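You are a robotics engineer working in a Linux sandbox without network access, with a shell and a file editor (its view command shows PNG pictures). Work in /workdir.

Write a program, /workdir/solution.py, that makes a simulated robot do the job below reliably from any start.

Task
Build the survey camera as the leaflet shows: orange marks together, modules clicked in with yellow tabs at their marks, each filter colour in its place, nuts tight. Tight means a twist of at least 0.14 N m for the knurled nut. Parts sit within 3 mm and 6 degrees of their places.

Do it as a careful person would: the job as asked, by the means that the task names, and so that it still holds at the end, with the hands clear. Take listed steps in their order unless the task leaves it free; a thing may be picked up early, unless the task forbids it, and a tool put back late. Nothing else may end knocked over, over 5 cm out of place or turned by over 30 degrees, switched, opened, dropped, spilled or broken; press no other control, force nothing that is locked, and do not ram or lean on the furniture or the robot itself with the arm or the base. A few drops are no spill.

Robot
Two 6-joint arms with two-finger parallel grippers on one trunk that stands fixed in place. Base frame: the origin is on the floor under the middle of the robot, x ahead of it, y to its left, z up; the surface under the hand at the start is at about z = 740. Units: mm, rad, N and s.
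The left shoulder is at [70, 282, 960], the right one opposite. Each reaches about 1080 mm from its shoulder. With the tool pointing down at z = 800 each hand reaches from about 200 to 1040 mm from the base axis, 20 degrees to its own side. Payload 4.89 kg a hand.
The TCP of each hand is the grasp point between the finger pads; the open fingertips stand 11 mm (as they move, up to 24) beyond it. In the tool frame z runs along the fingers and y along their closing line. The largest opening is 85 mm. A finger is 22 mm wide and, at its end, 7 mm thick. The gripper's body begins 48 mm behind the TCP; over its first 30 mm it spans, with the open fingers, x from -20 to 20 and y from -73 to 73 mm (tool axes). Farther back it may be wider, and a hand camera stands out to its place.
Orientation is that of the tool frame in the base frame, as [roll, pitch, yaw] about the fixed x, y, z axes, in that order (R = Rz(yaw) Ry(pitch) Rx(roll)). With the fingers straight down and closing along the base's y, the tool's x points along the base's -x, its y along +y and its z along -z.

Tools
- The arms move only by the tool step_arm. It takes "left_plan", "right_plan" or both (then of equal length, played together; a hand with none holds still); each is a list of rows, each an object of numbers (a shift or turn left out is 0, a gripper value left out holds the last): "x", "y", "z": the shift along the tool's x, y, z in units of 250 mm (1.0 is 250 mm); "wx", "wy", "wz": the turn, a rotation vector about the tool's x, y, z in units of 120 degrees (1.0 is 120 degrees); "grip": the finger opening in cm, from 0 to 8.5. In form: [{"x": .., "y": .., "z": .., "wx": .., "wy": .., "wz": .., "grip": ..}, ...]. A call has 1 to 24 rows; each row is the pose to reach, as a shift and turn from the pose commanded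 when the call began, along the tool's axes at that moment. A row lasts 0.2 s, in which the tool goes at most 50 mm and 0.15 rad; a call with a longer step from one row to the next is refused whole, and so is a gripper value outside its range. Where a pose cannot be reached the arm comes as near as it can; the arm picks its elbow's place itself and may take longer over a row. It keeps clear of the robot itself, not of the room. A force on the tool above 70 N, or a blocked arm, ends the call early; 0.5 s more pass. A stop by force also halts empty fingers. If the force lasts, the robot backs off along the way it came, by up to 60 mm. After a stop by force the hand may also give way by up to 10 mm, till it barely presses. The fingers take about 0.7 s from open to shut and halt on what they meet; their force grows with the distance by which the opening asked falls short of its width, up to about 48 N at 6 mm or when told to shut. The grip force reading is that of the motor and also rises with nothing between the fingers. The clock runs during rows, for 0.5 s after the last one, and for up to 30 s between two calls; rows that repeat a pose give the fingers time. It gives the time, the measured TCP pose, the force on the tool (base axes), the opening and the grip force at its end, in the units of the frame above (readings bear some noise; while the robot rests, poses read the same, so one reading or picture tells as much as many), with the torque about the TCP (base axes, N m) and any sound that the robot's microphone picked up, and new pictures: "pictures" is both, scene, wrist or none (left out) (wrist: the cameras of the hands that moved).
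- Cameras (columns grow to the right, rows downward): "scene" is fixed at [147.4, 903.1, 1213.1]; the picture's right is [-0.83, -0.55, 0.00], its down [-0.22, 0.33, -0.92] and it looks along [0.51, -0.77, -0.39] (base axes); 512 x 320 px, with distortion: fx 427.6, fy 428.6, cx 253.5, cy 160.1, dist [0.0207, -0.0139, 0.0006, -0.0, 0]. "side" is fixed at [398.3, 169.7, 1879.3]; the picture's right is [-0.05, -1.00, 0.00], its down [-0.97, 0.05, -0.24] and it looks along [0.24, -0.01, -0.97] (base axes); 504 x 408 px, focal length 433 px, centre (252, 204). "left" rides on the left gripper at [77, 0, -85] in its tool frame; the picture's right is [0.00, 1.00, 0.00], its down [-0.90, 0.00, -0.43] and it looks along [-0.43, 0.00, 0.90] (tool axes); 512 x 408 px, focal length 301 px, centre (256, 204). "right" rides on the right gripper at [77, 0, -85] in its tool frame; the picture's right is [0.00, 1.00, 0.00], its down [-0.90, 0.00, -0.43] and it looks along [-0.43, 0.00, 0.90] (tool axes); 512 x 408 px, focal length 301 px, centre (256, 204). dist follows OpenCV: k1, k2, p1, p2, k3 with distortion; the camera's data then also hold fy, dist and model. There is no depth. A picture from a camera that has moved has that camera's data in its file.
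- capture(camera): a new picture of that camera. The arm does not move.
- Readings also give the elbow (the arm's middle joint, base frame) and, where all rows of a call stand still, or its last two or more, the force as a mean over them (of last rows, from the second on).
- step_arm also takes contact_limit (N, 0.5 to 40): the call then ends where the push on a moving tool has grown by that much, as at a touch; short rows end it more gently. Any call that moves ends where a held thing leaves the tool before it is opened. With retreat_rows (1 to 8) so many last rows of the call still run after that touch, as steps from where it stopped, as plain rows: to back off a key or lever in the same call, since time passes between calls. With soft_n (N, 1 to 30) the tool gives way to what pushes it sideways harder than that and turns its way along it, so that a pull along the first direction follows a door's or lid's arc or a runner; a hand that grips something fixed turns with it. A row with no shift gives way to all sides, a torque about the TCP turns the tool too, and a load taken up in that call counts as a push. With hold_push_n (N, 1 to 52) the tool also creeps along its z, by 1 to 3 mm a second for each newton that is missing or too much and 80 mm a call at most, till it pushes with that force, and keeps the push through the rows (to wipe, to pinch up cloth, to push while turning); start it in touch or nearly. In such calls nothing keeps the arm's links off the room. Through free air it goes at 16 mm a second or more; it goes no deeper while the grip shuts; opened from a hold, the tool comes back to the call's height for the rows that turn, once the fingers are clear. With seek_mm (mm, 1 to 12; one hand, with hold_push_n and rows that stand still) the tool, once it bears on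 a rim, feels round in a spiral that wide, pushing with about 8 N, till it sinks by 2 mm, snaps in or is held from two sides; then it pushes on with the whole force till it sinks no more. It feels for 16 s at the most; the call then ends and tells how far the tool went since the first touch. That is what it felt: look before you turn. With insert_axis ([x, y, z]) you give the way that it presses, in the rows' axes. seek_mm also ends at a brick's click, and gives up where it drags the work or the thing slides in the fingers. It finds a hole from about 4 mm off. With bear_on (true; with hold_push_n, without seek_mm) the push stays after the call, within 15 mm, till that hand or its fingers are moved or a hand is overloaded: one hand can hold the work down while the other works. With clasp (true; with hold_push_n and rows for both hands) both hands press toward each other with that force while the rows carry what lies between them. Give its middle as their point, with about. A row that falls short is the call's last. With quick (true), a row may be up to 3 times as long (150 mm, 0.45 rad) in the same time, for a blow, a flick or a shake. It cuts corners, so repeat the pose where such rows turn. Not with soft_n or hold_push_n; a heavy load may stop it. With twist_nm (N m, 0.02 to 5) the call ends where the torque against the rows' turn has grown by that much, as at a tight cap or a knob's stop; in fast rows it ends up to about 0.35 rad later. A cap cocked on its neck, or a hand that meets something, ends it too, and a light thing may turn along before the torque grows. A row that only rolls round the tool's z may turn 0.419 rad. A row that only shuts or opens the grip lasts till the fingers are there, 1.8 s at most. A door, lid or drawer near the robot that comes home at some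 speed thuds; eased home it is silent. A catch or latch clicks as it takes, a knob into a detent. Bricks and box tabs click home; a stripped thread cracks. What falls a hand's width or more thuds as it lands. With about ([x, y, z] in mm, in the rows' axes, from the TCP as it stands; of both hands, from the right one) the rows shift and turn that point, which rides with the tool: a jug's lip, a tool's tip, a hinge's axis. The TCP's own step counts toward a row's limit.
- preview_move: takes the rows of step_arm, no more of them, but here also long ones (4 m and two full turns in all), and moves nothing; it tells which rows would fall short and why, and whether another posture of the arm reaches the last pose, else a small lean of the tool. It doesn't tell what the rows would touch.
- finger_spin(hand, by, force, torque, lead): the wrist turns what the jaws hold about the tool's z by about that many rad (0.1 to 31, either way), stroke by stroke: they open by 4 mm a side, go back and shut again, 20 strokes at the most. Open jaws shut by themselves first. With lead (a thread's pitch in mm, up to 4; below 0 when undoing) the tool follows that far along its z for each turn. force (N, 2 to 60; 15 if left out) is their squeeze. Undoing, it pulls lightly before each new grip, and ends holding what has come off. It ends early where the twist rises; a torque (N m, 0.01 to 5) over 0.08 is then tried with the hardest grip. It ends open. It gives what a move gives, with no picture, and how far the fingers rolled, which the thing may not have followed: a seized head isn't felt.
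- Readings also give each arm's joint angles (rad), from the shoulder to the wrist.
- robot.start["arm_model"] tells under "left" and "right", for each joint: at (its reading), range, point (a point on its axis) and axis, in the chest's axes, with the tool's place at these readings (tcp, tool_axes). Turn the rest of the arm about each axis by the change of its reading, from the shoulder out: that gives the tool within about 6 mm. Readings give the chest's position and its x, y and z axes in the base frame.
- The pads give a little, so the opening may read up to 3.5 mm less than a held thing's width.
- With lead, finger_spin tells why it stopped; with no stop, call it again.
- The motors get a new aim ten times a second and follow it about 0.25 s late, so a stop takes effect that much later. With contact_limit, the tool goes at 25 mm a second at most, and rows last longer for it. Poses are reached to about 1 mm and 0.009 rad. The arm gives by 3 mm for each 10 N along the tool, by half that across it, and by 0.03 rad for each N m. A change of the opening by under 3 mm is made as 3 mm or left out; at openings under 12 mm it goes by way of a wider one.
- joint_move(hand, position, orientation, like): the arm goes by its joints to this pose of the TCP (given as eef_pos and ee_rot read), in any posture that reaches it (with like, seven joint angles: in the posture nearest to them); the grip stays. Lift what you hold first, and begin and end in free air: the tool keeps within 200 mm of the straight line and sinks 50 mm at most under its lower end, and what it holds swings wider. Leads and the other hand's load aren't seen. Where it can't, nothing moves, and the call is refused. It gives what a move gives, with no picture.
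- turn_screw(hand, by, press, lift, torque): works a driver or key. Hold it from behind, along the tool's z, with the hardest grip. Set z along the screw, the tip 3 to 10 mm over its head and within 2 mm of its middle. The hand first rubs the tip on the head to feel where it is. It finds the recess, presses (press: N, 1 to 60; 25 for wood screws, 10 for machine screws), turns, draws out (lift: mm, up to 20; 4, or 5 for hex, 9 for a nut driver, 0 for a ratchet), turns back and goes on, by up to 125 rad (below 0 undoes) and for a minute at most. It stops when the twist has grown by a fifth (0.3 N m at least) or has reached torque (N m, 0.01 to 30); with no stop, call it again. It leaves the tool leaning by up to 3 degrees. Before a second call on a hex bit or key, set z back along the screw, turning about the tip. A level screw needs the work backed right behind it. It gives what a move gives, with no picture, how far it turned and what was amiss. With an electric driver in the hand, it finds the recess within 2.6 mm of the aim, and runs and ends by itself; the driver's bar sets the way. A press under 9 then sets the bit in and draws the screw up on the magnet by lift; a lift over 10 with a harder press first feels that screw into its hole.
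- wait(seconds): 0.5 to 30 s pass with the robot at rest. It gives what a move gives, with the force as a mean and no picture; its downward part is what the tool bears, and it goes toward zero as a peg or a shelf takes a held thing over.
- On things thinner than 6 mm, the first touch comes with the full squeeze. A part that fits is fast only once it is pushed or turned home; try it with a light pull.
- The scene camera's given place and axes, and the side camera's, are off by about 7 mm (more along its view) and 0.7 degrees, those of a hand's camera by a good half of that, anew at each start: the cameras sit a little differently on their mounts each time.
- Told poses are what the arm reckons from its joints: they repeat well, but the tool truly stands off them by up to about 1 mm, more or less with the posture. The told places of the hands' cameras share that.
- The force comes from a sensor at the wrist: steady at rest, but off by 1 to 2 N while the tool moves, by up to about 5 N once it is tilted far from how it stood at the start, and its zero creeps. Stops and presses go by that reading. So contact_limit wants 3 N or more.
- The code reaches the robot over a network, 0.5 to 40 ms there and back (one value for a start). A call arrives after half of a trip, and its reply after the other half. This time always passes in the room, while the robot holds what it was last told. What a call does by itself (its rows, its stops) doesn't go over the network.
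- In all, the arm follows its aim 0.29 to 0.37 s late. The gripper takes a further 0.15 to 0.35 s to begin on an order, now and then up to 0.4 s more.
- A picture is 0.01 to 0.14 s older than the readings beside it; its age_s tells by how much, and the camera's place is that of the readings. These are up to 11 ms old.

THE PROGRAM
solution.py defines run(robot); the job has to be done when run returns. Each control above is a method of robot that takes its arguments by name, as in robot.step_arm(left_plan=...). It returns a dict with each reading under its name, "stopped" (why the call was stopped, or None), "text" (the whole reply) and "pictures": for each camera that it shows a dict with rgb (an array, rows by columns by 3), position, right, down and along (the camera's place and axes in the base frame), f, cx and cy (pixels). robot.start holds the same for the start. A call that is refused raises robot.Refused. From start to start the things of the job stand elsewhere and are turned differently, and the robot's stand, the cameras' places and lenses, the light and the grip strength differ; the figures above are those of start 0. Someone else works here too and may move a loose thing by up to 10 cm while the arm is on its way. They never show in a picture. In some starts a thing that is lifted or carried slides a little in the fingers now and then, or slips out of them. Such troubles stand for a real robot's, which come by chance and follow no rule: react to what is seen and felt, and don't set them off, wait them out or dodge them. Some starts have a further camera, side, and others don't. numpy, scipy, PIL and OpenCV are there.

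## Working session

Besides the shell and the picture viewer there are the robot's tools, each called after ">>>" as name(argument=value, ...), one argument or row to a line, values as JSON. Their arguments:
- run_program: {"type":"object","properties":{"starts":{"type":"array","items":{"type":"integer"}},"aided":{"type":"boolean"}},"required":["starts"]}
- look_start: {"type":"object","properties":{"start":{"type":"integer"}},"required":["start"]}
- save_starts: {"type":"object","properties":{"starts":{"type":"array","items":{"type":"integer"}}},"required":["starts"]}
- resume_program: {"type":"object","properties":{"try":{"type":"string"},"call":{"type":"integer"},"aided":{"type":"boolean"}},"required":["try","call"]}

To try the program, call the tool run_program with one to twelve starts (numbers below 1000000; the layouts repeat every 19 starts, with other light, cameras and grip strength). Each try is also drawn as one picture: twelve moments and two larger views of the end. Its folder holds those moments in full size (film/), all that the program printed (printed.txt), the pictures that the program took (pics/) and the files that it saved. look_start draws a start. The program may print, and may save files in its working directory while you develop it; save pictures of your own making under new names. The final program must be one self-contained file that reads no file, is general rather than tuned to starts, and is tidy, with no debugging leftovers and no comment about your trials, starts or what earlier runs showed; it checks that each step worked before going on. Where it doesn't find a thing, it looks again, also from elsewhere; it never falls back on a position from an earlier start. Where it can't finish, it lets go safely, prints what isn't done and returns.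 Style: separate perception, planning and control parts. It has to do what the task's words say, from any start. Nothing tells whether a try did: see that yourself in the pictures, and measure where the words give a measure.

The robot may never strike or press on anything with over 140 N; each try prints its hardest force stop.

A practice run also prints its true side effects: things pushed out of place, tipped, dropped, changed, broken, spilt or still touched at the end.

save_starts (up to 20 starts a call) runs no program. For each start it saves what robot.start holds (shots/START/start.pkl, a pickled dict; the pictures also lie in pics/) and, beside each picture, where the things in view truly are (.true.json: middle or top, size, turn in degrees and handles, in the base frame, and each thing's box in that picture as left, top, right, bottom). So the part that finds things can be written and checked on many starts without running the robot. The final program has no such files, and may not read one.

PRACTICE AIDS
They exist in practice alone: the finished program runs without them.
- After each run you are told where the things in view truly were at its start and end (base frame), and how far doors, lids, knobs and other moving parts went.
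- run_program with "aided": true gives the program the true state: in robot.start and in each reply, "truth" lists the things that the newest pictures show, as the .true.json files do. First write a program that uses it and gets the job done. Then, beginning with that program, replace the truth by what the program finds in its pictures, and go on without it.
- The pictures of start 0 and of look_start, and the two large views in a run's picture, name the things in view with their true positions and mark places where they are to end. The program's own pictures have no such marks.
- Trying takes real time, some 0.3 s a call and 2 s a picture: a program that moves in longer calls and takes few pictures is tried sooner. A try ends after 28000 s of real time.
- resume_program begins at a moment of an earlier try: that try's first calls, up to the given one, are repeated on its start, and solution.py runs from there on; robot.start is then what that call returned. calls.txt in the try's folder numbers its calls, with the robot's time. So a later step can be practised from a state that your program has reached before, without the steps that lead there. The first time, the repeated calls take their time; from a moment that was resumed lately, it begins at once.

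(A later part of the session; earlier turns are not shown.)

```bash
cd /workdir; cat src/d_plan.py
```

```text
# ======================================================================================
# Planning: what the arms reach, and the ways there
# ======================================================================================

LEFT, RIGHT = 1, -1
SHOULDER = np.array([60.0, 420.0, 960.0])    # of the left arm, on its upright axis
WRIST_OFFSET = 133.0                         # from the plane of the arm's links, toward the other arm
STRETCH_LIMIT = 811.0                        # from shoulder to wrist; the arm is straight at 817
UPRIGHT_REACH = 895.0                        # from the shoulder's axis, with the fingers straight down
LEANING_REACH = 170.0                        # how much farther a leaning tool gets
WRIST_RANGE = np.radians(160)
PARKED = np.array([450.0, 480.0, 1000.0])    # the left hand; the right one mirrors it
MEETING = np.array([540.0, 60.0, 1150.0])    # where it holds a part up for the other hand
HOVER = 62.0                                 # parts are looked at and carried from this much higher


def blend(a, b, share):
    return make_pose(a[:3, 3] + share * (b[:3, 3] - a[:3, 3]), a[:3, :3] @ turn(share * rotvec_between(a, b)))


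def straight(a, b, step=45.0):
    """The poses from a (left out) to b."""
    count = max(np.linalg.norm(b[:3, 3] - a[:3, 3]) / step, np.linalg.norm(rotvec_between(a, b)) / 0.125)
    count = int(np.ceil(count - 1e-6))
    return [blend(a, b, (k + 1) / count) for k in range(count)]


def wrist_of(side, tool):
    """Where the tool's axis meets the wrist, from the shoulder."""
    return apply(tool, (0, 0, -242.0)) - SHOULDER * (1, side, 1)


def azimuth(side, tool):
    """The direction of the arm's links; at this heading the wrist is in the middle of its range."""
    x, y, _ = wrist_of(side, tool)
    return np.arctan2(y, x) + side * np.arcsin(WRIST_OFFSET / max(np.hypot(x, y), 200))


def stretch(side, tool):
    """How far the arm has to span from shoulder to wrist for this tool pose."""
    across = np.r_[direction(azimuth(side, tool) + np.pi / 2), 0]
    wrist, last_link = wrist_of(side, tool), np.cross(tool[:3, 2], across)
    return float(np.linalg.norm(wrist - (wrist @ across) * across - 100 * last_link / np.linalg.norm(last_link)))


def wrist_turn(side, tool):
    return wrap(heading_of(tool) - azimuth(side, tool))


def overreach(side, places):
    """How far these places lie beyond an upright tool's reach."""
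    return np.maximum(np.linalg.norm(places - SHOULDER[:2] * (1, side), axis=-1) - UPRIGHT_REACH, 0)


@functools.lru_cache(maxsize=None)
def tool_points(gap):
    """Points that fill the fingers and mark out the camera and the wrist, in the tool's frame."""
    sections = np.array(finger_sections(gap))
    sections = np.vstack([sections, (sections[1:] + sections[:-1]) / 2])
    fingers = [(x, side * y, z) for half, inner, outer, z in sections for side in (-1, 1)
               for x in np.linspace(-half, half, 7) for y in np.linspace(inner, outer, 4)]
    camera = apply(CAMERA_ON_TOOL, list(itertools.product((-30, 0, 30), (-25, 0, 25), (0, -35))))
    return np.vstack([fingers, camera] + [ring(np.eye(4), 55, z, 12) for z in (-110, -190, -270)])


def clearance(points, obstacles, enough=25.0):
    """How far the points stay from the discs, beside or above them."""
    low, high = points.min(axis=0) - enough - 16, points.max(axis=0) + enough + 16
    near = obstacles[np.all((obstacles[:, :2] > low[:2]) & (obstacles[:, :2] < high[:2]), axis=1)
                     & (obstacles[:, 3] > low[2] + 16)]
    points = points[points[:, 2] < near[:, 3].max(initial=0) + enough]
    beside = cdist(points[:, :2], near[:, :2]) - near[:, 2]
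    return float(np.maximum(beside, points[:, 2:] - near[:, 3]).min(initial=enough))


def sweep(side, a, b, step):
    """The poses from a (left out) to b, turning the way that the wrist allows."""
    start, end = (azimuth(side, tool) + wrist_turn(side, tool) for tool in (a, b))
    a_plain, b_plain = (make_pose(tool[:3, 3], turn(-UP * heading) @ tool[:3, :3])
                        for tool, heading in ((a, start), (b, end)))
    spin = abs(end - start) + np.linalg.norm(rotvec_between(a_plain, b_plain))
    count = int(np.ceil(max(1, np.linalg.norm(b[:3, 3] - a[:3, 3]) / step, spin / 0.12)))
    poses = []
    for share in np.arange(1, count + 1) / count:
        plain = blend(a_plain, b_plain, share)
        poses.append(make_pose(plain[:3, 3], turn(UP * (start + share * (end - start))) @ plain[:3, :3]))
    return poses


def drawn_back(scene, side, tool, points):
    """The tool's pose, taken toward the arm till it is in reach and the points on it clear the leaflet."""
    for _ in range(30):
        if stretch(side, tool) < STRETCH_LIMIT and clearance(apply(tool, points), scene.fixtures) > 8:
            break
        tool = shifted(tool, np.r_[-4 * direction(azimuth(side, tool)), 0])
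    return tool


def route(scene, side, start, end, points, step):
    """The way over everything on the bench, for a tool with these points riding on it."""
    def over(tool):
        return raised(tool, max(0.0, level - apply(tool, points)[:, 2].min()))

    level = max([scene.bench_z + HOVER - 2] + [part.discs()[:, 3].max() + 10 for part in scene.loose if part.stray])
    across = [drawn_back(scene, side, over(tool), points) for tool in sweep(side, over(start), over(end), 0.9 * step)[:-1]]
    corners = [start, over(start), *across, over(end), end]
    return [pose for a, b in zip(corners, corners[1:]) for pose in straight(a, b, step)] + [end]


def parking(side):
    return tool_pose(PARKED * (1, side, 1), 0.0)


def upending(side):
    """The way by which a hand comes to point straight up: its tips swing inward past the forearm."""
    meeting = MEETING * (1, side, 1)
    heading = azimuth(side, tool_pose(meeting, 0.0))
    outward, down = np.r_[direction(heading), 0], tool_pose((0, 0, 0), heading + side * np.pi / 2)
    return [make_pose(meeting - 200 * np.sin(angle) * outward, turn(angle * np.cross(UP, outward)) @ down[:3, :3])
            for angle in np.linspace(0, np.pi, 37)]


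def overhead(side, tool):
    """The way from the parking place to a pose high up: first up, then across."""
    start = parking(side)
    corner = raised(start, tool[2, 3] - start[2, 3])
    return [start] + straight(start, corner) + sweep(side, corner, tool, 35.0)


def hovering(tool):
    """Where the tool comes from to reach a pose: from as nearly above as the fingers' faces allow."""
    way = UP - tool[2, 1] * tool[:3, 1]
    return shifted(tool, HOVER * way / np.linalg.norm(way))


def viewpoint(side, point, distance, heading=0.0, tilt=0.0, aside=0.0):
    """A tool pose from which the camera sees the point, aside mm off the picture's middle.
    The tool leans as far as it takes to reach."""
    x, y, _ = point - SHOULDER * (1, side, 1)
    axis = np.array([y, -x, 0]) / np.hypot(x, y)
    for lean in np.radians(np.arange(0, 41, 4)):
        tool = make_pose(rotation=turn(axis * lean)) @ tool_pose((0, 0, 0), heading, tilt)
        tool = shifted(tool, point - apply(tool @ CAMERA_ON_TOOL, (aside, 0, distance)))
        if stretch(side, tool) < STRETCH_LIMIT - 15:
            break
    return tool


# ======================================================================================
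# Planning: how to take a part, and where to put it
# ======================================================================================

YAWS = np.radians(np.arange(0, 360, 15))
TILTS = np.radians([0] + [sign * tilt for tilt in range(6, 43, 6) for sign in (1, -1)])
ANY_TILTS = np.radians([sign * tilt for tilt in (*range(10, 91, 10), *range(120, 161, 10)) for sign in (1, -1)])
DRAG_EFFORT = 20.0
SPIN_START = np.radians(75)    # of the wrist, which leaves room for the strokes that run a nut down


@dataclass(frozen=True)
class Stance:
    """A part's pose with the fingers round it, how wide they may open there, and what that costs."""
    pose: np.ndarray
    gap: float
    cost: float


@dataclass(frozen=True)
class Move:
    """One hand takes a part and leaves it elsewhere. hold is the tool's pose in the part's frame;
    step is the step of the leaflet that this does, if any."""
    side: int
    part: Part
    grip: Grip
    hold: np.ndarray
    pick: Stance
    place: Stance
    cost: float
    step: Step = None


def hold_of(grip, heading, tilt):
    point = (grip.x, grip.y, grip.tips + (0 if grip.beyond else 11 * abs(np.sin(tilt))))
    return tool_pose(point, heading, tilt) @ make_pose((grip.aside, 0, grip.beyond - tip_reach(grip.width)))


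def pinches(part):
    """Ways to pinch a small fallen part from above, however it lies, as (grip, hold)."""
    points, middle = apply(part.pose, part.skin.points[:800]), apply(part.pose, UP * part.kind.height / 2)
    for heading, tilt, aside, depth in itertools.product(YAWS, (0, -0.3, 0.3), (0, -6, 6), (4, 0, -3)):
        tips = tool_pose(middle, heading, tilt) @ make_pose((aside, 0, depth))
        x, y, z = apply(inverse(tips), points).T
        across = y[(np.abs(x) < 11) & (z < 0)]
        grip = Grip(0, 0, 0, round(np.ptp(across)), None, 120 + 4 * abs(aside) - 10 * depth, True, beyond=1.0)
        yield grip, inverse(part.pose) @ tips @ make_pose((0, across.min() + grip.width / 2, -tip_reach(grip.width)))


def holds_for(part, step):
    """The ways to hold a part, as (grip, hold)."""
    holds = list(pinches(part)) if part.stray and not part.kind.mark else []
    for grip in part.kind.grips:
        if (step and grip.makeshift) or (grip.beyond and not part.stray):
            continue
        tilts = ANY_TILTS if grip.beyond else TILTS if part.stray else TILTS[:{NUT: 1, MODULE: 5}.get(step and step.kind, 9)]
        headings = [0.0] if part.kind.round else YAWS if grip.heading is None else grip.heading + np.array([0, np.pi])
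        holds += [(grip, hold_of(grip, heading, tilt)) for tilt in tilts for heading in headings]
    return holds


def turned_round(pose):
    return [pose @ flat_pose(0, 0, 0, yaw) for yaw in YAWS]


def slant_limit(tool):
    """How far the tool may slant; less where that lowers the camera."""
    return np.radians(45 if tool[2, 0] >= 0 else 34)


def landing(kind, grip, hold):
    """The pose, from its upright one, in which a part is let go: leaning as far as the tool can't,
    with neither the part nor the fingers in the ground."""
    if not grip.beyond:
        return np.eye(4)
    axis = np.cross(UP, hold[:3, 2])
    pose = make_pose(rotation=turn(axis / (np.linalg.norm(axis) + 1e-9) * max(slant_of(hold) - slant_limit(hold), 0)))
    points = np.vstack([hull_of(kind, pose), apply(pose @ hold, tool_points(grip.width))])
    return raised(pose, -points[:, 2].min())


def best_stance(side, poses, grip, hold, obstacles, wrist=0.0):
    """The best of these poses of a part for the hand to hold it in, or None."""
    best = None
    for pose in poses:
        tool = pose @ hold
        if slant_of(tool) > slant_limit(tool) + 0.01:
            continue
        span, twist = stretch(side, hovering(tool)), wrist_turn(side, tool)
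        if span > STRETCH_LIMIT or abs(twist) > WRIST_RANGE:
            continue
        for room, strain in ((13.0, 0.0), (7.0, 12.0)):
            gap = max(grip.width + room, 15.0)
            cost = strain + 100 * slant_of(tool) + 5 * abs(twist - wrist) + 0.5 * max(span - 790, 0)
            if best is None or cost < best.cost:
                free = clearance(apply(tool, tool_points(gap)), obstacles)
                cost += 8 * max(6 - free, 0)
                if free > 1.0 and (best is None or cost < best.cost):
                    best = Stance(pose, gap, cost)
    return best


def picks_for(scene, part, step, wrist):
    """The ways to take a part, as (the least that the move can cost, side, grip, hold, stance), in that order."""
    floor = [(*part.place, 150, scene.ground_z(part.place))] if part.stray else np.empty((0, 4))
    obstacles, picks = np.vstack([scene.obstacles(without=[part]), floor]), []
    for (grip, hold), side in itertools.product(holds_for(part, step), (LEFT, RIGHT)):
        sources = turned_round(part.pose) if part.kind.round and grip.tips else [part.pose]
        pick = best_stance(side, sources, grip, hold, obstacles, wrist)
        if pick:
            lean = max(slant_of(hold) - slant_limit(hold), 0)
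            picks.append((grip.drawback + pick.cost + 100 * slant_of(hold) + 150 * lean, side, grip, hold, pick))
    return sorted(picks, key=lambda item: item[0])


def plan_move(scene, part, places, step=None):
    """The best way to take a part to one of the places, each a list of poses; the first ones are
    preferred. Where taking it has failed before, chance has a say, so that the next try differs."""
    obstacles = scene.obstacles(without=[part])
    chance, doubt = np.random.default_rng(len(scene.misses)), min(scene.misses_at(part.place), 3)
    wrist = SPIN_START if step and step.kind is NUT else 0.0
    best = None
    for least, side, grip, hold, pick in picks_for(scene, part, step, doubt * chance.uniform(-0.7, 0.7)):
        let_go = landing(part.kind, grip, hold)
        least += 20 * doubt * chance.random()
        for rank, poses in enumerate(places):
            if best and best.cost <= least + 8 * rank:
                break
            place = best_stance(side, [pose @ let_go for pose in poses], grip, hold, obstacles, wrist)
            cost = place and least + 8 * rank + place.cost - 100 * slant_of(let_go @ hold)
            if place and (best is None or cost < best.cost):
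                best = Move(side, part, grip, hold, pick, place, cost, step)
    return best


def amended(scene, move, part):
    """The move, for its part as seen anew; None if that asks for a new plan."""
    yaw = yaw_of(move.pick.pose if part.kind.round else part.pose)
    pose = flat_pose(*part.pose[:3, 3], yaw)
    alike = apart(pose, move.pick.pose) < 10 and abs(yaw_between(pose, move.pick.pose)) < 0.35
    pick = alike and best_stance(move.side, [pose], move.grip, move.hold, scene.obstacles(without=[part]))
    return replace(move, part=part, pick=pick) if pick else None


def next_steps(scene):
    """The steps that may come next: those left of the leaflet's first unfinished kind."""
    return [step for step in scene.steps_left if step.kind is scene.steps_left[0].kind]


def parts_for(scene, step):
    return [part for part in scene.loose if part.kind is step.kind and part.colour == step.colour]


def plan_fitting(scene, busy_side):
    """The best move that does a next step, or None."""
    moves = []
    for step in next_steps(scene):
        seat = step.seat(scene.assembly.pose)
        moves += [plan_move(scene, part, [turned_round(seat) if step.kind.round else [seat]], step)
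                  for part in parts_for(scene, step) if not part.stray]
        if any(moves) and not step.colour:
            break

    def cost(move):
        return move.cost + 10 * (move.side != busy_side) + 60 * scene.misses_at(move.part.place)

    return min(filter(None, moves), key=cost, default=None)


def free_places(scene, part, keep_out=(), least=0.0):
    """Some places on open bench or tray, at least so far from the part, each as the poses in which
    it fits there. Near and roomy places, and those that both arms reach, come first."""
    grid, body = scene.grid, np.array(part.kind.body)
    free = np.uint8(np.maximum(scene.bench_room, scene.tray_room) > 6)
    for x, y, radius, _ in (*scene.obstacles(without=[part]), *keep_out):
        cv2.circle(free, tuple(int(n) for n in grid.cell((x, y))[::-1]), round(radius / grid.step), 0, -1)
    room = ndimage.distance_transform_edt(free) * grid.step
    places = grid.points(0.0)[::7, ::7, :2][room[::7, ::7] > 20]
    distances = np.linalg.norm(places - part.place, axis=1)
    rooms = np.array([np.min(room[grid.cell(places[:, None] + apply(pose, body[:, :3])[:, :2])] - body[:, 2], axis=1)
                      for pose in turned_round(np.eye(4))]).T
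    costs = (distances + 8 * np.maximum(30 - rooms.max(axis=1), 0)
             + 4 * (overreach(LEFT, places + (15, 0)) + overreach(RIGHT, places + (15, 0))))
    fitting = rooms > np.clip(rooms.max(axis=1, keepdims=True) - 8, 8, 25)
    usable = fitting.any(axis=1) & (distances >= least) & (np.linalg.norm(places - scene.assembly.place, axis=1) < STATION - 200)
    order = [k for k in np.argsort(costs) if usable[k]][:150]
    return [[flat_pose(*places[k], scene.ground_z(places[k]), yaw) for yaw in YAWS[fitting[k]]]
            for k in order[::len(order) // 12 + 1]]


def plan_relocation(scene, part, keep_out=(), least=0.0):
    """A move that takes a part to a free place at least so far off, or None."""
    return plan_move(scene, part, free_places(scene, part, keep_out, least))


def resting_places(scene, move):
    """Where the part of a move that failed can be put down: where it came from, or elsewhere."""
    obstacles = scene.obstacles()
    if not move.part.stray and clearance(hull_of(move.part.kind, move.pick.pose, 0.0), obstacles) > 0:
        yield move.pick
    let_go = landing(move.part.kind, move.grip, move.hold)
    for poses in free_places(scene, move.part):
        stance = best_stance(move.side, [pose @ let_go for pose in poses], move.grip, move.hold, obstacles)
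        if stance:
            yield stance


def urgent_strays(scene):
    """The stray parts that are needed next or are in the way."""
    return [part for part in scene.loose if part.stray
            and (part.kind is next_steps(scene)[0].kind or part.kind.mark or part.overlaps(scene.assembly))]


def plan_rescue(scene):
    """A move that stands a stray part on a free place, or at least lays it there."""
    return next(filter(None, (plan_relocation(scene, part, least=30.0) for part in urgent_strays(scene))), None)


def handover(scene, part, side):
    """Two moves that turn a round part over: this hand holds it up by its foot, and the other
    takes it from there, crosswise, to a free place. None if they can't."""
    kind, obstacles = part.kind, scene.obstacles(without=[part])
    foot, head = (replace(kind.grips[0], tips=tips + 0.7) for tips in (kind.height - kind.waist, kind.waist))
    foot_hold, head_hold = hold_of(foot, 0, 0), hold_of(head, 0, 0)
    x, y, z = apply(part.pose, UP * kind.height / 2) - UP * kind.height / 2
    z = scene.ground_z((x, y)) if abs(z - scene.ground_z((x, y))) < 3 else z
    pick = best_stance(side, turned_round(flat_pose(x, y, z)), foot, foot_hold, obstacles)
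    places = (best_stance(-side, poses, head, head_hold, obstacles) for poses in free_places(scene, part))
    place = pick and next(filter(None, places), None)
    if place is None:
        return None
    way = upending(side)
    held_up = way[-1] @ inverse(foot_hold)
    upright = flat_pose(*apply(held_up, UP * kind.height), azimuth(side, way[0]))
    return (Move(side, part, foot, foot_hold, pick, Stance(held_up, pick.gap, 0.0), pick.cost),
            Move(-side, replace(part, pose=upright, stray=False), head, head_hold,
                 Stance(upright, head.width + 13, 0.0), place, place.cost))


def plan_turnover(scene):
    """The handover for a cup or nut that stands on its head, which one hand alone can't put right."""
    parts = [part for part in urgent_strays(scene)
             if part.kind.waist and lean_of(part.pose) > 2.9 and scene.misses_at(part.place) < 2]
    pairs = filter(None, (handover(scene, part, side) for part in parts for side in (LEFT, RIGHT)))
    return min(pairs, key=lambda pair: pair[0].cost + pair[1].cost, default=None)


def plan_easing(scene):
    """A move that eases the next step: it brings its part nearer, or takes a neighbour away."""
    parts = [part for step in next_steps(scene) for part in parts_for(scene, step)]
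    neighbours = [other for part in parts for other in scene.loose
                  if not other.kind.mark and 0 < apart(part.pose, other.pose) < part.kind.radius + 45]
    return next(filter(None, (plan_relocation(scene, part, least=40.0) for part in parts + neighbours)), None)


def awkwardness(scene, pose):
    """How badly the arms reach the seats that are left, with the chassis at this pose."""
    left = scene.steps_left
    seats = apply(pose, [(step.x, step.y, 0) for step in left])[:, :2]
    beyond = np.array([overreach(LEFT, seats), overreach(RIGHT, seats)])
    by_both = beyond.max(axis=0) * [step.kind is not NUT for step in left]
    return float(np.sum(5 * beyond.min(axis=0) + 4 * (by_both > 0) + 0.1 * by_both))


def plan_drag(scene):
    """A move that slides the assembly to where the arms reach it better, or that first clears
    a small part out of its way; None if it is best left where it is."""
    start = scene.assembly.pose
    outline = rectangle(166, 106, 10, 8, 2)[0]
    outline = np.c_[outline, np.zeros(len(outline))]
    small = [part for part in scene.loose if not part.kind.mark]
    fixed = scene.obstacles(without=small + [scene.assembly])

    def room_of(pose):
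        points = apply(pose, outline)
        return min(scene.bench_room[scene.grid.cell(points)].min() + 2, clearance(points, fixed))

    best_cost, best = awkwardness(scene, start), None
    if best_cost < DRAG_EFFORT:
        return None
    targets = [flat_pose(*start[:3, 3] + (dx, dy, 0), yaw_of(start) + np.radians(degrees))
               for dx in range(0, -301, -10) for dy in range(-100, 101, 10) for degrees in (0, -12, 12, -24, 24)]
    efforts = [DRAG_EFFORT + 0.1 * apart(start, pose) + 25 * abs(rotvec_between(start, pose)[2]) + awkwardness(scene, pose)
               for pose in targets]
    least_room = min(room_of(start), 8.0) - 1
    for index in np.argsort(efforts):
        if efforts[index] >= best_cost:
            break
        way = straight(start, targets[index], 12.0)
        if not way or any(room_of(pose) < least_room for pose in way[::-1]):
            continue
        swept = np.vstack([replace(scene.assembly, pose=pose).discs() for pose in way])
        in_the_way = [part for part in small if clearance(part.pose[None, :3, 3], swept, 50.0) < part.kind.radius + 14]
        cost = efforts[index] + 12 * len(in_the_way) + max(20 - room_of(way[-1]), 0)
        if cost < best_cost:
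            move = (plan_relocation(scene, in_the_way[0], swept) if in_the_way
                    else plan_move(scene, scene.assembly, [[targets[index]]]))
            if move:
                best_cost, best = cost, move
    return best
```

```bash
cd /workdir; cat src/f_control.py
```

```text
# ======================================================================================
# Control: one arm with its gripper and camera
# ======================================================================================


class Setback(Exception):
    """Something didn't go as planned; it may be tried again."""


class Lost(Setback):
    """A part has to be searched for."""


class Blocked(Setback):
    """A place is taken."""


class Hand:
    """Moves one tool through poses of the base frame. aim is the pose last commanded; load is the
    part in the fingers, with its pose in the tool's frame."""

    def __init__(self, robot, name):
        self.robot, self.name = robot, name
        self.side = LEFT if name == 'left' else RIGHT
        self.reply = robot.start
        self.aim = self.pose
        self.mount = np.eye(4)
        self.load = None
        self.heard = ''

    def reading(self, key):
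        return self.reply[f'{self.name}_{key}']

    @property
    def pose(self):
        return make_pose(self.reading('eef_pos'), Rotation.from_euler('xyz', self.reading('ee_rot')).as_matrix())

    @property
    def gap(self):
        return float(self.reading('finger_gap'))

    @property
    def twist(self):
        """The torque against a turn about the tool's z."""
        return float(-self.pose[:3, 2] @ self.reading('moment'))

    @property
    def load_z(self):
        return (self.pose @ self.load.pose)[2, 3]

    def _call(self, control, **arguments):
        try:
            return getattr(self.robot, control)(**arguments)
        except self.robot.Refused as refusal:
            self.aim = self.pose
            raise Setback(f'{control} was refused: {refusal}') from refusal

    def look(self):
        return View(self._call('capture', camera=self.name)['pictures'][self.name], self.gap, self.mount)

    def _rows(self, poses, gap):
        rows = []
        for pose in poses:
            shift = apply(inverse(self.aim), pose[:3, 3]) / 250
            spin = rotvec_between(self.aim, pose) / np.radians(120)
            rows.append(dict(zip(('x', 'y', 'z', 'wx', 'wy', 'wz'), map(float, (*shift, *spin)))))
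            if gap is not None:
                rows[-1]['grip'] = float(np.clip(gap, 0, 85)) / 10
        return rows

    def _take_in(self, reply, aim=None):
        self.reply = reply
        self.heard += str(reply.get('heard', ''))
        astray = aim is None or reply['stopped'] or np.linalg.norm(aim[:3, 3] - self.pose[:3, 3]) > 3
        self.aim = self.pose if astray else aim
        return reply['stopped']

    def follow(self, poses, gap=None, **options):
        """Plays one row for each pose. Tells why the arm stopped early, or None."""
        while poses:
            batch, poses = poses[:24], poses[24:]
            reply = self._call('step_arm', **{self.name + '_plan': self._rows(batch, gap)}, **options)
            if self._take_in(reply, None if 'hold_push_n' in options else batch[-1]):
                return reply['stopped']
            poses = poses and straight(self.aim, poses[0]) + poses[1:]
        return None

    @contextlib.contextmanager
    def excursion(self, way, gap=None):
        """Goes along a way, and in the end back from however far it got."""
        try:
            if self.follow(straight(self.aim, way[0]) + way, gap):
                raise Lost(f'the {self.name} arm stopped on its way to the other hand')
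            self.align(way[-1], 0.5)
            yield
        finally:
            for _ in range(3):
                nearest = int(np.argmin([np.abs((pose - self.aim) * (100, 100, 100, 1)).sum() for pose in way]))
                if not self.follow(straight(self.aim, way[nearest], 15.0) + way[nearest::-1]):
                    break

    def glide(self, target, step=45.0, **options):
        return self.follow(straight(self.aim, target, step) + [target], **options)

    def swing(self, target):
        """Goes to a pose near by, turning the way that the wrist allows."""
        return self.follow(sweep(self.side, self.aim, target, 10.0))

    def set_gap(self, gap):
        return self.follow([self.aim], gap)

    def align(self, target, tolerance=0.3):
        """Corrects the aim till the fingertips truly stand as at target."""
        tips = (0, 0, 28.0)
        for _ in range(4):
            miss = apply(target, tips) - apply(self.pose, tips)
            spin = rotvec_between(self.pose, target)
            if np.linalg.norm(miss[:2]) < tolerance and abs(miss[2]) < 0.8 and np.linalg.norm(spin) < 0.008:
                break
            self.follow([shifted(self.aim, 0.7 * miss) @ make_pose(rotation=turn(0.5 * spin))] * 2)

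    def sink(self, z, step, limit):
        """Goes straight down till the TCP is at z. Tells whether it touched something first."""
        return bool(self.glide(raised(self.aim, z - self.pose[2, 3]), step, contact_limit=limit))

    def rise(self, height=HOVER):
        return self.glide(raised(self.aim, height), 15.0)

    def close_on(self, move):
        """Goes down to a part from over it, and closes the fingers on it."""
        part, width, tool = move.part, move.grip.width, move.pick.pose @ move.hold
        failure, slack, least = (Lost, 9.0, 3.0) if part.stray else (Setback, 0.0, 1.0)
        way = tool[:3, 3] - hovering(tool)[:3, 3]
        self.align(hovering(tool), 0.6)
        touched = self.glide(shifted(self.aim, way), 5.0, contact_limit=6.0)
        if touched and (not part.stray or np.linalg.norm(tool[:3, 3] - self.pose[:3, 3]) > 6):
            self.glide(hovering(tool), 15.0)
            raise failure(f'the fingers met something on their way down to the {part.name}')
        if not part.stray:
            self.align(tool, 0.8)
        miss = apply(inverse(self.pose) @ tool, (0, 0, 24.0)) - (0, 0, 24.0)
        if self.set_gap(0.0) or not max(width - 4.0 - slack, least) < self.gap < width + 2.5 + slack:
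            self.set_gap(move.pick.gap)
            self.glide(hovering(tool), 15.0)
            raise failure(f'the fingers did not close on the {part.name}')
        self.load = replace(part, pose=shifted(inverse(move.hold), miss * (1, 0, 1)))

    def press(self, force, **options):
        """Pushes straight down."""
        down = [float(value) for value in -self.aim[2, :3]]
        leaning = {'insert_axis': down} if down[2] < 0.999 else {}
        return self.follow([self.aim] * 3, hold_push_n=force, **leaning, **options)

    def spin(self, angle):
        """Runs the nut in the fingers along its thread. Tells how far they rolled, and why they stopped."""
        stopped = self._take_in(self._call(
            'finger_spin', hand=self.name, by=angle, force=15, torque=0.07, lead=float(np.sign(angle) * THREAD_PITCH)))
        return abs(float(self.reply.get('fingers rolled', 0.0))), stopped

    def wrench(self, goal, push):
        """Shuts the open fingers and turns on bit by bit, till the twist reads goal or grows no
        more. Tells the greatest twist that was read at rest, with the tips clear of the work."""
        self.follow([self.aim] * 3)
        zero, floor, twists = self.twist, self.pose[2, 3] - 3.0, [0.0]
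        self.set_gap(0.0)
        self.press(push)
        while twists[-1] < goal and (len(twists) < 4 or twists[-1] > twists[-4] + 0.015):
            angle = np.clip(1.5 * (goal - twists[-1]), 0.04, 0.1)
            stopped = self.follow([self.aim @ flat_pose(0, 0, 0, angle)] * 4, hold_push_n=push)
            if stopped or self.pose[2, 3] < floor:
                break
            twists.append(self.twist - zero)
        return max(twists)
```

```bash
cd /workdir; cat src/g_job.py
```

```text
# ======================================================================================
# Control: looking, and moving parts about
# ======================================================================================

SURVEY = [(600, 150), (780, 150), (780, 450), (600, 450)]
SURVEY_Z = 1055.0
# Viewpoints on a part: the camera's distance, heading and tilt (degrees), and how far aside it looks.
CALIBRATION = [(230, 0, 0, 0), (190, 55, 0, -55), (240, 35, 28, 40), (240, -35, 28, -40), (280, -55, 0, 90)]
SECOND_LOOKS = [(240, 0, 0, 0), (330, 35, 0, 130), (330, -35, 0, -130), (220, 0, 25, 0)]
ALL_ROUND = [(0, 8, 0), (110, 8, 0), (-110, 8, 0), (0, -22, 0)]


class Handler:
    """Works with one hand at a time while the other is parked."""

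    def __init__(self, robot):
        self.hands = {LEFT: Hand(robot, 'left'), RIGHT: Hand(robot, 'right')}
        self.hand = self.hands[RIGHT]
        self.scene = Scene()
        self.move = None    # the move that last took hold of a part
        self.calibrated = False

    def use(self, side):
        if side != self.hand.side:
            self.park()
            self.hand = self.hands[side]

    def park(self):
        self.travel(parking(self.hand.side))

    def travel(self, target, gap=None):
        hand = self.hand
        points = tool_points(round(max(hand.gap, gap or 0)))
        if hand.load:
            points = np.vstack([points, hull_of(hand.load.kind, hand.load.pose)])
        stopped = hand.follow(route(self.scene, hand.side, hand.aim, target, points, 28.0 if hand.load else 45.0), gap)
        self.check_load()
        if stopped:
            raise Setback(f'the {hand.name} arm stopped on its way: {stopped}')

    def check_load(self):
        hand = self.hand
        if hand.load and hand.gap < 3.0:
            name, hand.load = hand.load.name, None
            self.scene.lost_at[name] = hand.pose[:2, 3]
            raise Lost(f'the {name} slipped from the fingers')

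    def look(self):
        view = self.hand.look()
        if self.hand.load:
            view.paint(view.hidden, hull_of(self.hand.load.kind, view.tool @ self.hand.load.pose, margin=2.5))
        return view

    def look_at(self, part, distance, heading, tilt, aside):
        side, point = self.hand.side, apply(part.pose, UP * part.kind.face)
        tool = viewpoint(side, point, distance, np.radians(heading), np.radians(tilt), aside)
        self.travel(drawn_back(self.scene, side, tool, tool_points(85)), None if self.hand.load else 85.0)
        return self.look()

    def survey(self, shift):
        """Pictures of the whole bench from high up, for each hand."""
        views = {}
        for side in (-self.hand.side, self.hand.side):
            self.use(side)
            views[side] = []
            for x, y in SURVEY:
                self.travel(tool_pose((x + shift[0], side * (y + shift[1]), SURVEY_Z), 0.0), 85.0)
                views[side].append(self.look())
        return views

    def take_stock(self, attempt=0):
        """Surveys the bench, from other places at each attempt, and hunts for what is missing."""
        scene, by_side = self.scene, self.survey(45 * min(attempt, 1) * direction(2.4 * attempt))
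        views = by_side[LEFT] + by_side[RIGHT]
        if not self.calibrated:
            scene.read_long_parts(views)
            if scene.assembly is None:
                raise Lost('the chassis was not found')
            scene.bench_z = float(np.mean([self.calibrate(side) for side in (self.hand.side, -self.hand.side)]))
            self.calibrated = True
            for side, hand in self.hands.items():
                for view in by_side[side]:
                    view.set_mount(hand.mount)
        scene.read_all(views)
        for sought in scene.missing():
            if scene.wanted()[sought.kind, sought.colour]:
                self.hunt(sought, views)
            if any(part.stray for part in scene.long_parts()):
                return
        self.sight(scene.assembly, here=False)

    def hunt(self, sought, views):
        """Looks from all round at the places where the survey's views hint at a missing part."""
        scene = self.scene
        points = [point for point in scene.stray_places(views, sought)
                  if min(overreach(side, point[:2]) for side in self.hands) < LEANING_REACH]
        for point in points[:3]:
            scene.misses.append(point[:2])
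            self.use(LEFT if point[1] > 0 else RIGHT)
            guess = replace(sought, pose=make_pose(point - UP * sought.kind.face))
            near = [self.look_at(guess, 190 + sought.kind.radius, *stand) for stand in ALL_ROUND]
            part = find_stray(scene.evidence(near), scene.relief(), sought, point)
            if part:
                scene.misses.pop()
                scene.add_stray(part, near, views)
                break

    def calibrate(self, side):
        """Finds how a hand's camera sits, from views round a long part. Tells the bench's height."""
        self.use(side)
        for part in sorted(self.scene.long_parts(), key=lambda part: -side * part.place[1]):
            views = [self.look_at(part, *stand) for stand in CALIBRATION]
            seen = {view: find_long_part(view, part.kind, part.place, 25, BENCH_Z, LEVEL) for view in views}
            views = [view for view in views if seen[view]]
            if len(views) >= 4:
                mount, fit = fit_mount(views, part.kind.edges, [seen[view].pose for view in views], np.eye(4))
                if fit.score > 0.5:
                    self.hand.mount = mount
                    return fit.pose[2, 3] - TRAY_FLOOR * (fit.pose[2, 3] > BENCH_Z + TRAY_FLOOR / 2)
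        raise Lost(f'the {self.hand.name} camera could not be calibrated')

    def views_of(self, part, here=True):
        """Pictures of a part: from where the hand stands if here, then from other viewpoints."""
        if here:
            yield self.look()
        for stand in SECOND_LOOKS:
            yield self.look_at(part, *stand)

    def sight(self, part, here=True):
        """Finds a part anew, and looks till its way round is beyond doubt."""
        for count, view in enumerate(self.views_of(part, here)):
            seen = self.scene.refind(view, part, 135 if count else 70)
            if seen and (seen.kind.mark is None or seen.mark > PLAIN_MARK):
                return seen
            part = seen or part
        self.scene.lose(part, part.place)
        raise Lost(f'the {part.name} is not where it was')

    def check_from_above(self, move):
        """Looks at the part from over it. Gives the move as amended."""
        self.travel(hovering(move.pick.pose @ move.hold), move.pick.gap)
        part = self.sight(move.part)
        move = amended(self.scene, move, part)
        if move is None or (part.kind is MODULE and move.step and part.mark < PLAIN_TAB):
            raise Setback(f'the {part.name} lies otherwise than planned')
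        return move

    def grip(self, move):
        """Closes the fingers on a part. Gives the move as amended."""
        self.use(move.side)
        self.scene.misses.append(move.part.place)
        move = move if move.part.stray else self.check_from_above(move)
        self.travel(hovering(move.pick.pose @ move.hold), move.pick.gap)
        self.hand.close_on(move)
        self.scene.misses.pop()
        self.move = move
        return move

    def take(self, move):
        move = self.grip(move)
        self.scene.forget(move.part)
        self.hand.rise()
        self.check_load()
        return move

    def release(self, gap):
        self.hand.set_gap(gap)
        self.hand.load = None
        self.hand.rise()

    def set_down(self, stance):
        """Stands the part in the fingers on the bench or a tray."""
        hand, part = self.hand, self.hand.load
        tool = stance.pose @ inverse(part.pose)
        self.travel(raised(tool, HOVER))
        if not hand.sink(tool[2, 3] + 6, 5.0, 6.0):
            hand.sink(tool[2, 3] - 6, 2.0, 4.0)
        self.check_load()
        if hand.load_z > stance.pose[2, 3] + 8:
            raise Blocked(f'the place for the {part.name} is not free')
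        self.release(stance.gap)
        self.scene.loose.append(replace(part, pose=stance.pose))

    def relocate(self, move):
        self.set_down(self.take(move).place)
        if move.part.stray:
            self.take_stock()

    def turn_over(self, give, take):
        """Stands a part upright by way of the other hand. Should the two hands' fingers be in each
        other's way, the upper one tries higher up."""
        self.take(give)
        giver, taker, way = self.hand, self.hands[take.side], upending(give.side)
        self.travel(way[0])
        with giver.excursion(way):
            with taker.excursion(overhead(take.side, hovering(take.pick.pose @ take.hold)), take.pick.gap):
                for lift in (0.0, 1.2, 2.4):
                    with contextlib.suppress(Setback):
                        taker.close_on(replace(take, pick=replace(take.pick, pose=raised(take.pick.pose, lift))))
                        break
                else:
                    raise Lost(f'the {take.part.name} could not be handed over')
                giver.set_gap(give.place.gap)
                giver.load, self.move = None, replace(take, pick=take.place)
        self.use(take.side)
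        self.set_down(take.place)

    def drag(self, move):
        """Slides the assembly over the bench."""
        move = self.grip(move)
        hand = self.hand
        stopped = hand.glide(raised(move.place.pose @ move.hold, 0.5), 5.0, contact_limit=14.0)
        pose = hand.pose @ hand.load.pose
        self.release(move.place.gap)
        self.scene.assembly = replace(move.part, pose=flat_pose(*pose[:2, 3], self.scene.bench_z, yaw_of(pose)))
        self.sight(self.scene.assembly, here=False)
        if stopped:
            raise Setback('the chassis met something on its way')


# ======================================================================================
# Control: the job
# ======================================================================================

CLICK_FORCES = (25.0, 38.0, 50.0)
PATIENCE = 24          # moves and recoveries for one step
# How far over its seat a part stands once it is in its socket or on its thread, before it goes home.
ENTERED = {MODULE: (-2.0, 3.6), NUT: (2.5, 7.0)}
TIGHT = 0.14           # N m
TIGHTENING = 0.20
TIGHTENING_PUSHES = (12.0, 16.0, 20.0, 24.0)


class Builder(Handler):
    """Follows the leaflet."""

    def __init__(self, robot):
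        super().__init__(robot)
        self.faults = []

    def advance(self):
        """Does the next step of the leaflet, or what makes way for it."""
        scene = self.scene
        turnover = plan_turnover(scene)
        if turnover:
            return self.turn_over(*turnover)
        move = plan_rescue(scene) or (None if scene.done else plan_drag(scene))
        move = move or plan_fitting(scene, self.hand.side) or plan_drag(scene) or plan_easing(scene)
        if move is None:
            raise Lost(f'no {next_steps(scene)[0].kind.name} can be brought to its place')
        if move.step:
            return self.fit(move)
        return self.drag(move) if move.part is scene.assembly else self.relocate(move)

    def fit(self, move):
        """Takes a part to its seat. The assembly is sighted from over the seat: past a small part
        in the fingers, or before a long one is fetched."""
        scene, step = self.scene, move.step
        seat = inverse(scene.assembly.pose) @ move.place.pose
        over_seat = raised(move.place.pose @ move.hold, HOVER)
        self.use(move.side)
        if step.kind.mark:
            self.travel(viewpoint(move.side, move.place.pose[:3, 3], 215, heading_of(over_seat)), 85.0)
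            self.sight(scene.assembly)
        move = self.take(move)
        if not step.kind.mark:
            self.travel(over_seat)
            self.sight(scene.assembly)
        seat = scene.assembly.pose @ seat
        if not best_stance(move.side, [seat], move.grip, move.hold, scene.obstacles()):
            raise Setback('the chassis lies otherwise than planned')
        self.insert(step, seat)
        if step.kind is NUT:
            self.run_down(step, seat)
            self.tighten(step)
        self.release(move.place.gap)
        self.confirm(step)

    def insert(self, step, seat):
        hand = self.hand
        tool = seat @ inverse(hand.load.pose)
        self.travel(raised(tool, HOVER))
        hand.align(raised(tool, HOVER), 0.6)
        if hand.sink(tool[2, 3] + step.kind.entry + 3, 5.0, 6.0):
            raise Setback(f'the {step.name} met something on its way down')
        hand.align(raised(tool, step.kind.entry + 3))
        low, high = ENTERED.get(step.kind, (-2.5, 2.0))
        hand.heard = ''
        if not hand.sink(tool[2, 3] + low - 3, 2.0, 4.0):
            raise Setback(f'the {step.name} found nothing to stand on')
        for seek in ({}, {'seek_mm': 4}):
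            hand.press(6.0 if step.kind is NUT and not seek else 10.0, **seek)
            self.check_load()
            if low < hand.load_z - seat[2, 3] < high and (step.kind is not MODULE or self.click()):
                return
            if hand.load_z - seat[2, 3] < low:
                break
            hand.press(4.0)
        raise Setback(f'the {step.name} did not go in')

    def click(self):
        for force in CLICK_FORCES:
            if 'snap' not in self.hand.heard:
                self.hand.press(force)
        return 'snap' in self.hand.heard

    def run_down(self, step, seat):
        """Spins a nut down till it stops at the end of its thread. One that doesn't is taken off."""
        hand, rolled, stalls = self.hand, 0.0, 0
        seated = raised(hand.aim, seat[2, 3] - hand.load_z + 1.5)
        while rolled < 2 * THREAD_TURN and stalls < 4:
            angle, stopped = hand.spin(20.0)
            rolled += angle
            stalls += bool(stopped) or angle < 1.0
            self.check_load()
            hand.swing(raised(seated, max(THREAD_TURN - rolled, 0) * THREAD_PITCH / (2 * np.pi)))
            if 'twist' in (stopped or '') and rolled > 0.75 * THREAD_TURN:
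                return
        for _ in range(4):
            hand.spin(-20.0)
            if hand.gap < self.move.grip.width + 2.5:
                raise Setback(f'the {step.name} did not run down')
            hand.swing(make_pose(hand.aim[:3, 3], seated[:3, :3]))
        hand.load = None
        self.scene.lose(self.move.part, seat[:2, 3])
        raise Lost(f'the {step.name} did not come off again')

    def tighten(self, step):
        """Tightens a nut. The push keeps the assembly from turning along."""
        hand, start, most = self.hand, self.hand.aim, 0.0
        for push in TIGHTENING_PUSHES:
            most = max(most, hand.wrench(TIGHTENING, push))
            if most >= TIGHTENING:
                break
            hand.set_gap(self.move.place.gap)
            hand.swing(start)
        if most < TIGHT + 0.02:
            self.faults.append(f'the {step.name} is not tight')

    def confirm(self, step):
        """Ticks a step off once a picture shows it done."""
        assembly = replace(self.scene.assembly, kind=assembly_kind(self.scene.done + [step]))
        for view in self.views_of(assembly):
            seen = refind_long_part(view, assembly, self.scene.bench_z)
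            if seen and shows_fitted(view, step, seen.pose):
                self.scene.done.append(step)
                self.scene.assembly = seen
                return
        self.scene.lose(self.move.part, step.seat(assembly.pose)[:2, 3])
        raise Lost(f'the {step.name} does not show in its place')

    def put_back(self):
        """Gets the hands up and empty."""
        hand = next((hand for hand in self.hands.values() if hand.load), self.hand)
        self.use(hand.side)
        if hand.pose[2, 3] < self.scene.bench_z + 100:
            hand.rise()
        self.check_load()
        if hand.load:
            for stance in itertools.islice(resting_places(self.scene, self.move), 4):
                with contextlib.suppress(Blocked):
                    self.set_down(stance)
                    return self.scene.misses.append(stance.pose[:2, 3])
            raise Setback(f'the {hand.load.name} could not be put down')
        return None

    def recover(self, setback, attempt):
        """Puts down what is held, and looks again at as much as is in doubt."""
        scene, held = self.scene, self.hand.load
        self.put_back()
        if isinstance(setback, Lost) or scene.doubtful() or scene.missing() or attempt % 4 == 3:
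            self.take_stock(attempt)
        elif held:
            self.sight(scene.assembly, here=False)

    def build(self):
        """Works till the leaflet is through, or till a step has failed too often."""
        setback, setbacks, turns = Lost(), 0, 0
        while self.scene.steps_left and turns < PATIENCE:
            done = len(self.scene.done)
            try:
                if setback:
                    self.recover(setback, setbacks)
                else:
                    self.advance()
                setback = None
            except Setback as new:
                print(f'Trying again: {new}.')
                setback, setbacks = new, setbacks + 1
            setbacks, turns = (0, 0) if len(self.scene.done) > done else (setbacks, turns + 1)

    def withdraw(self):
        """Leaves both hands empty and clear of the work."""
        with contextlib.suppress(Setback):
            self.put_back()
        with contextlib.suppress(Setback):
            if self.hand.load:
                self.travel(raised(self.move.pick.pose @ self.move.hold, HOVER))
                self.hand.sink(self.hand.pose[2, 3] - HOVER - 10, 2.0, 4.0)
                self.release(self.move.pick.gap)
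            self.park()


def run(robot):
    builder = Builder(robot)
    try:
        builder.build()
    finally:
        builder.withdraw()
    undone = [f'the {step.name} is not fitted' for step in builder.scene.steps_left] + builder.faults
    print('\n'.join(f'Not done: {item}.' for item in undone) or 'The camera is built.')
```

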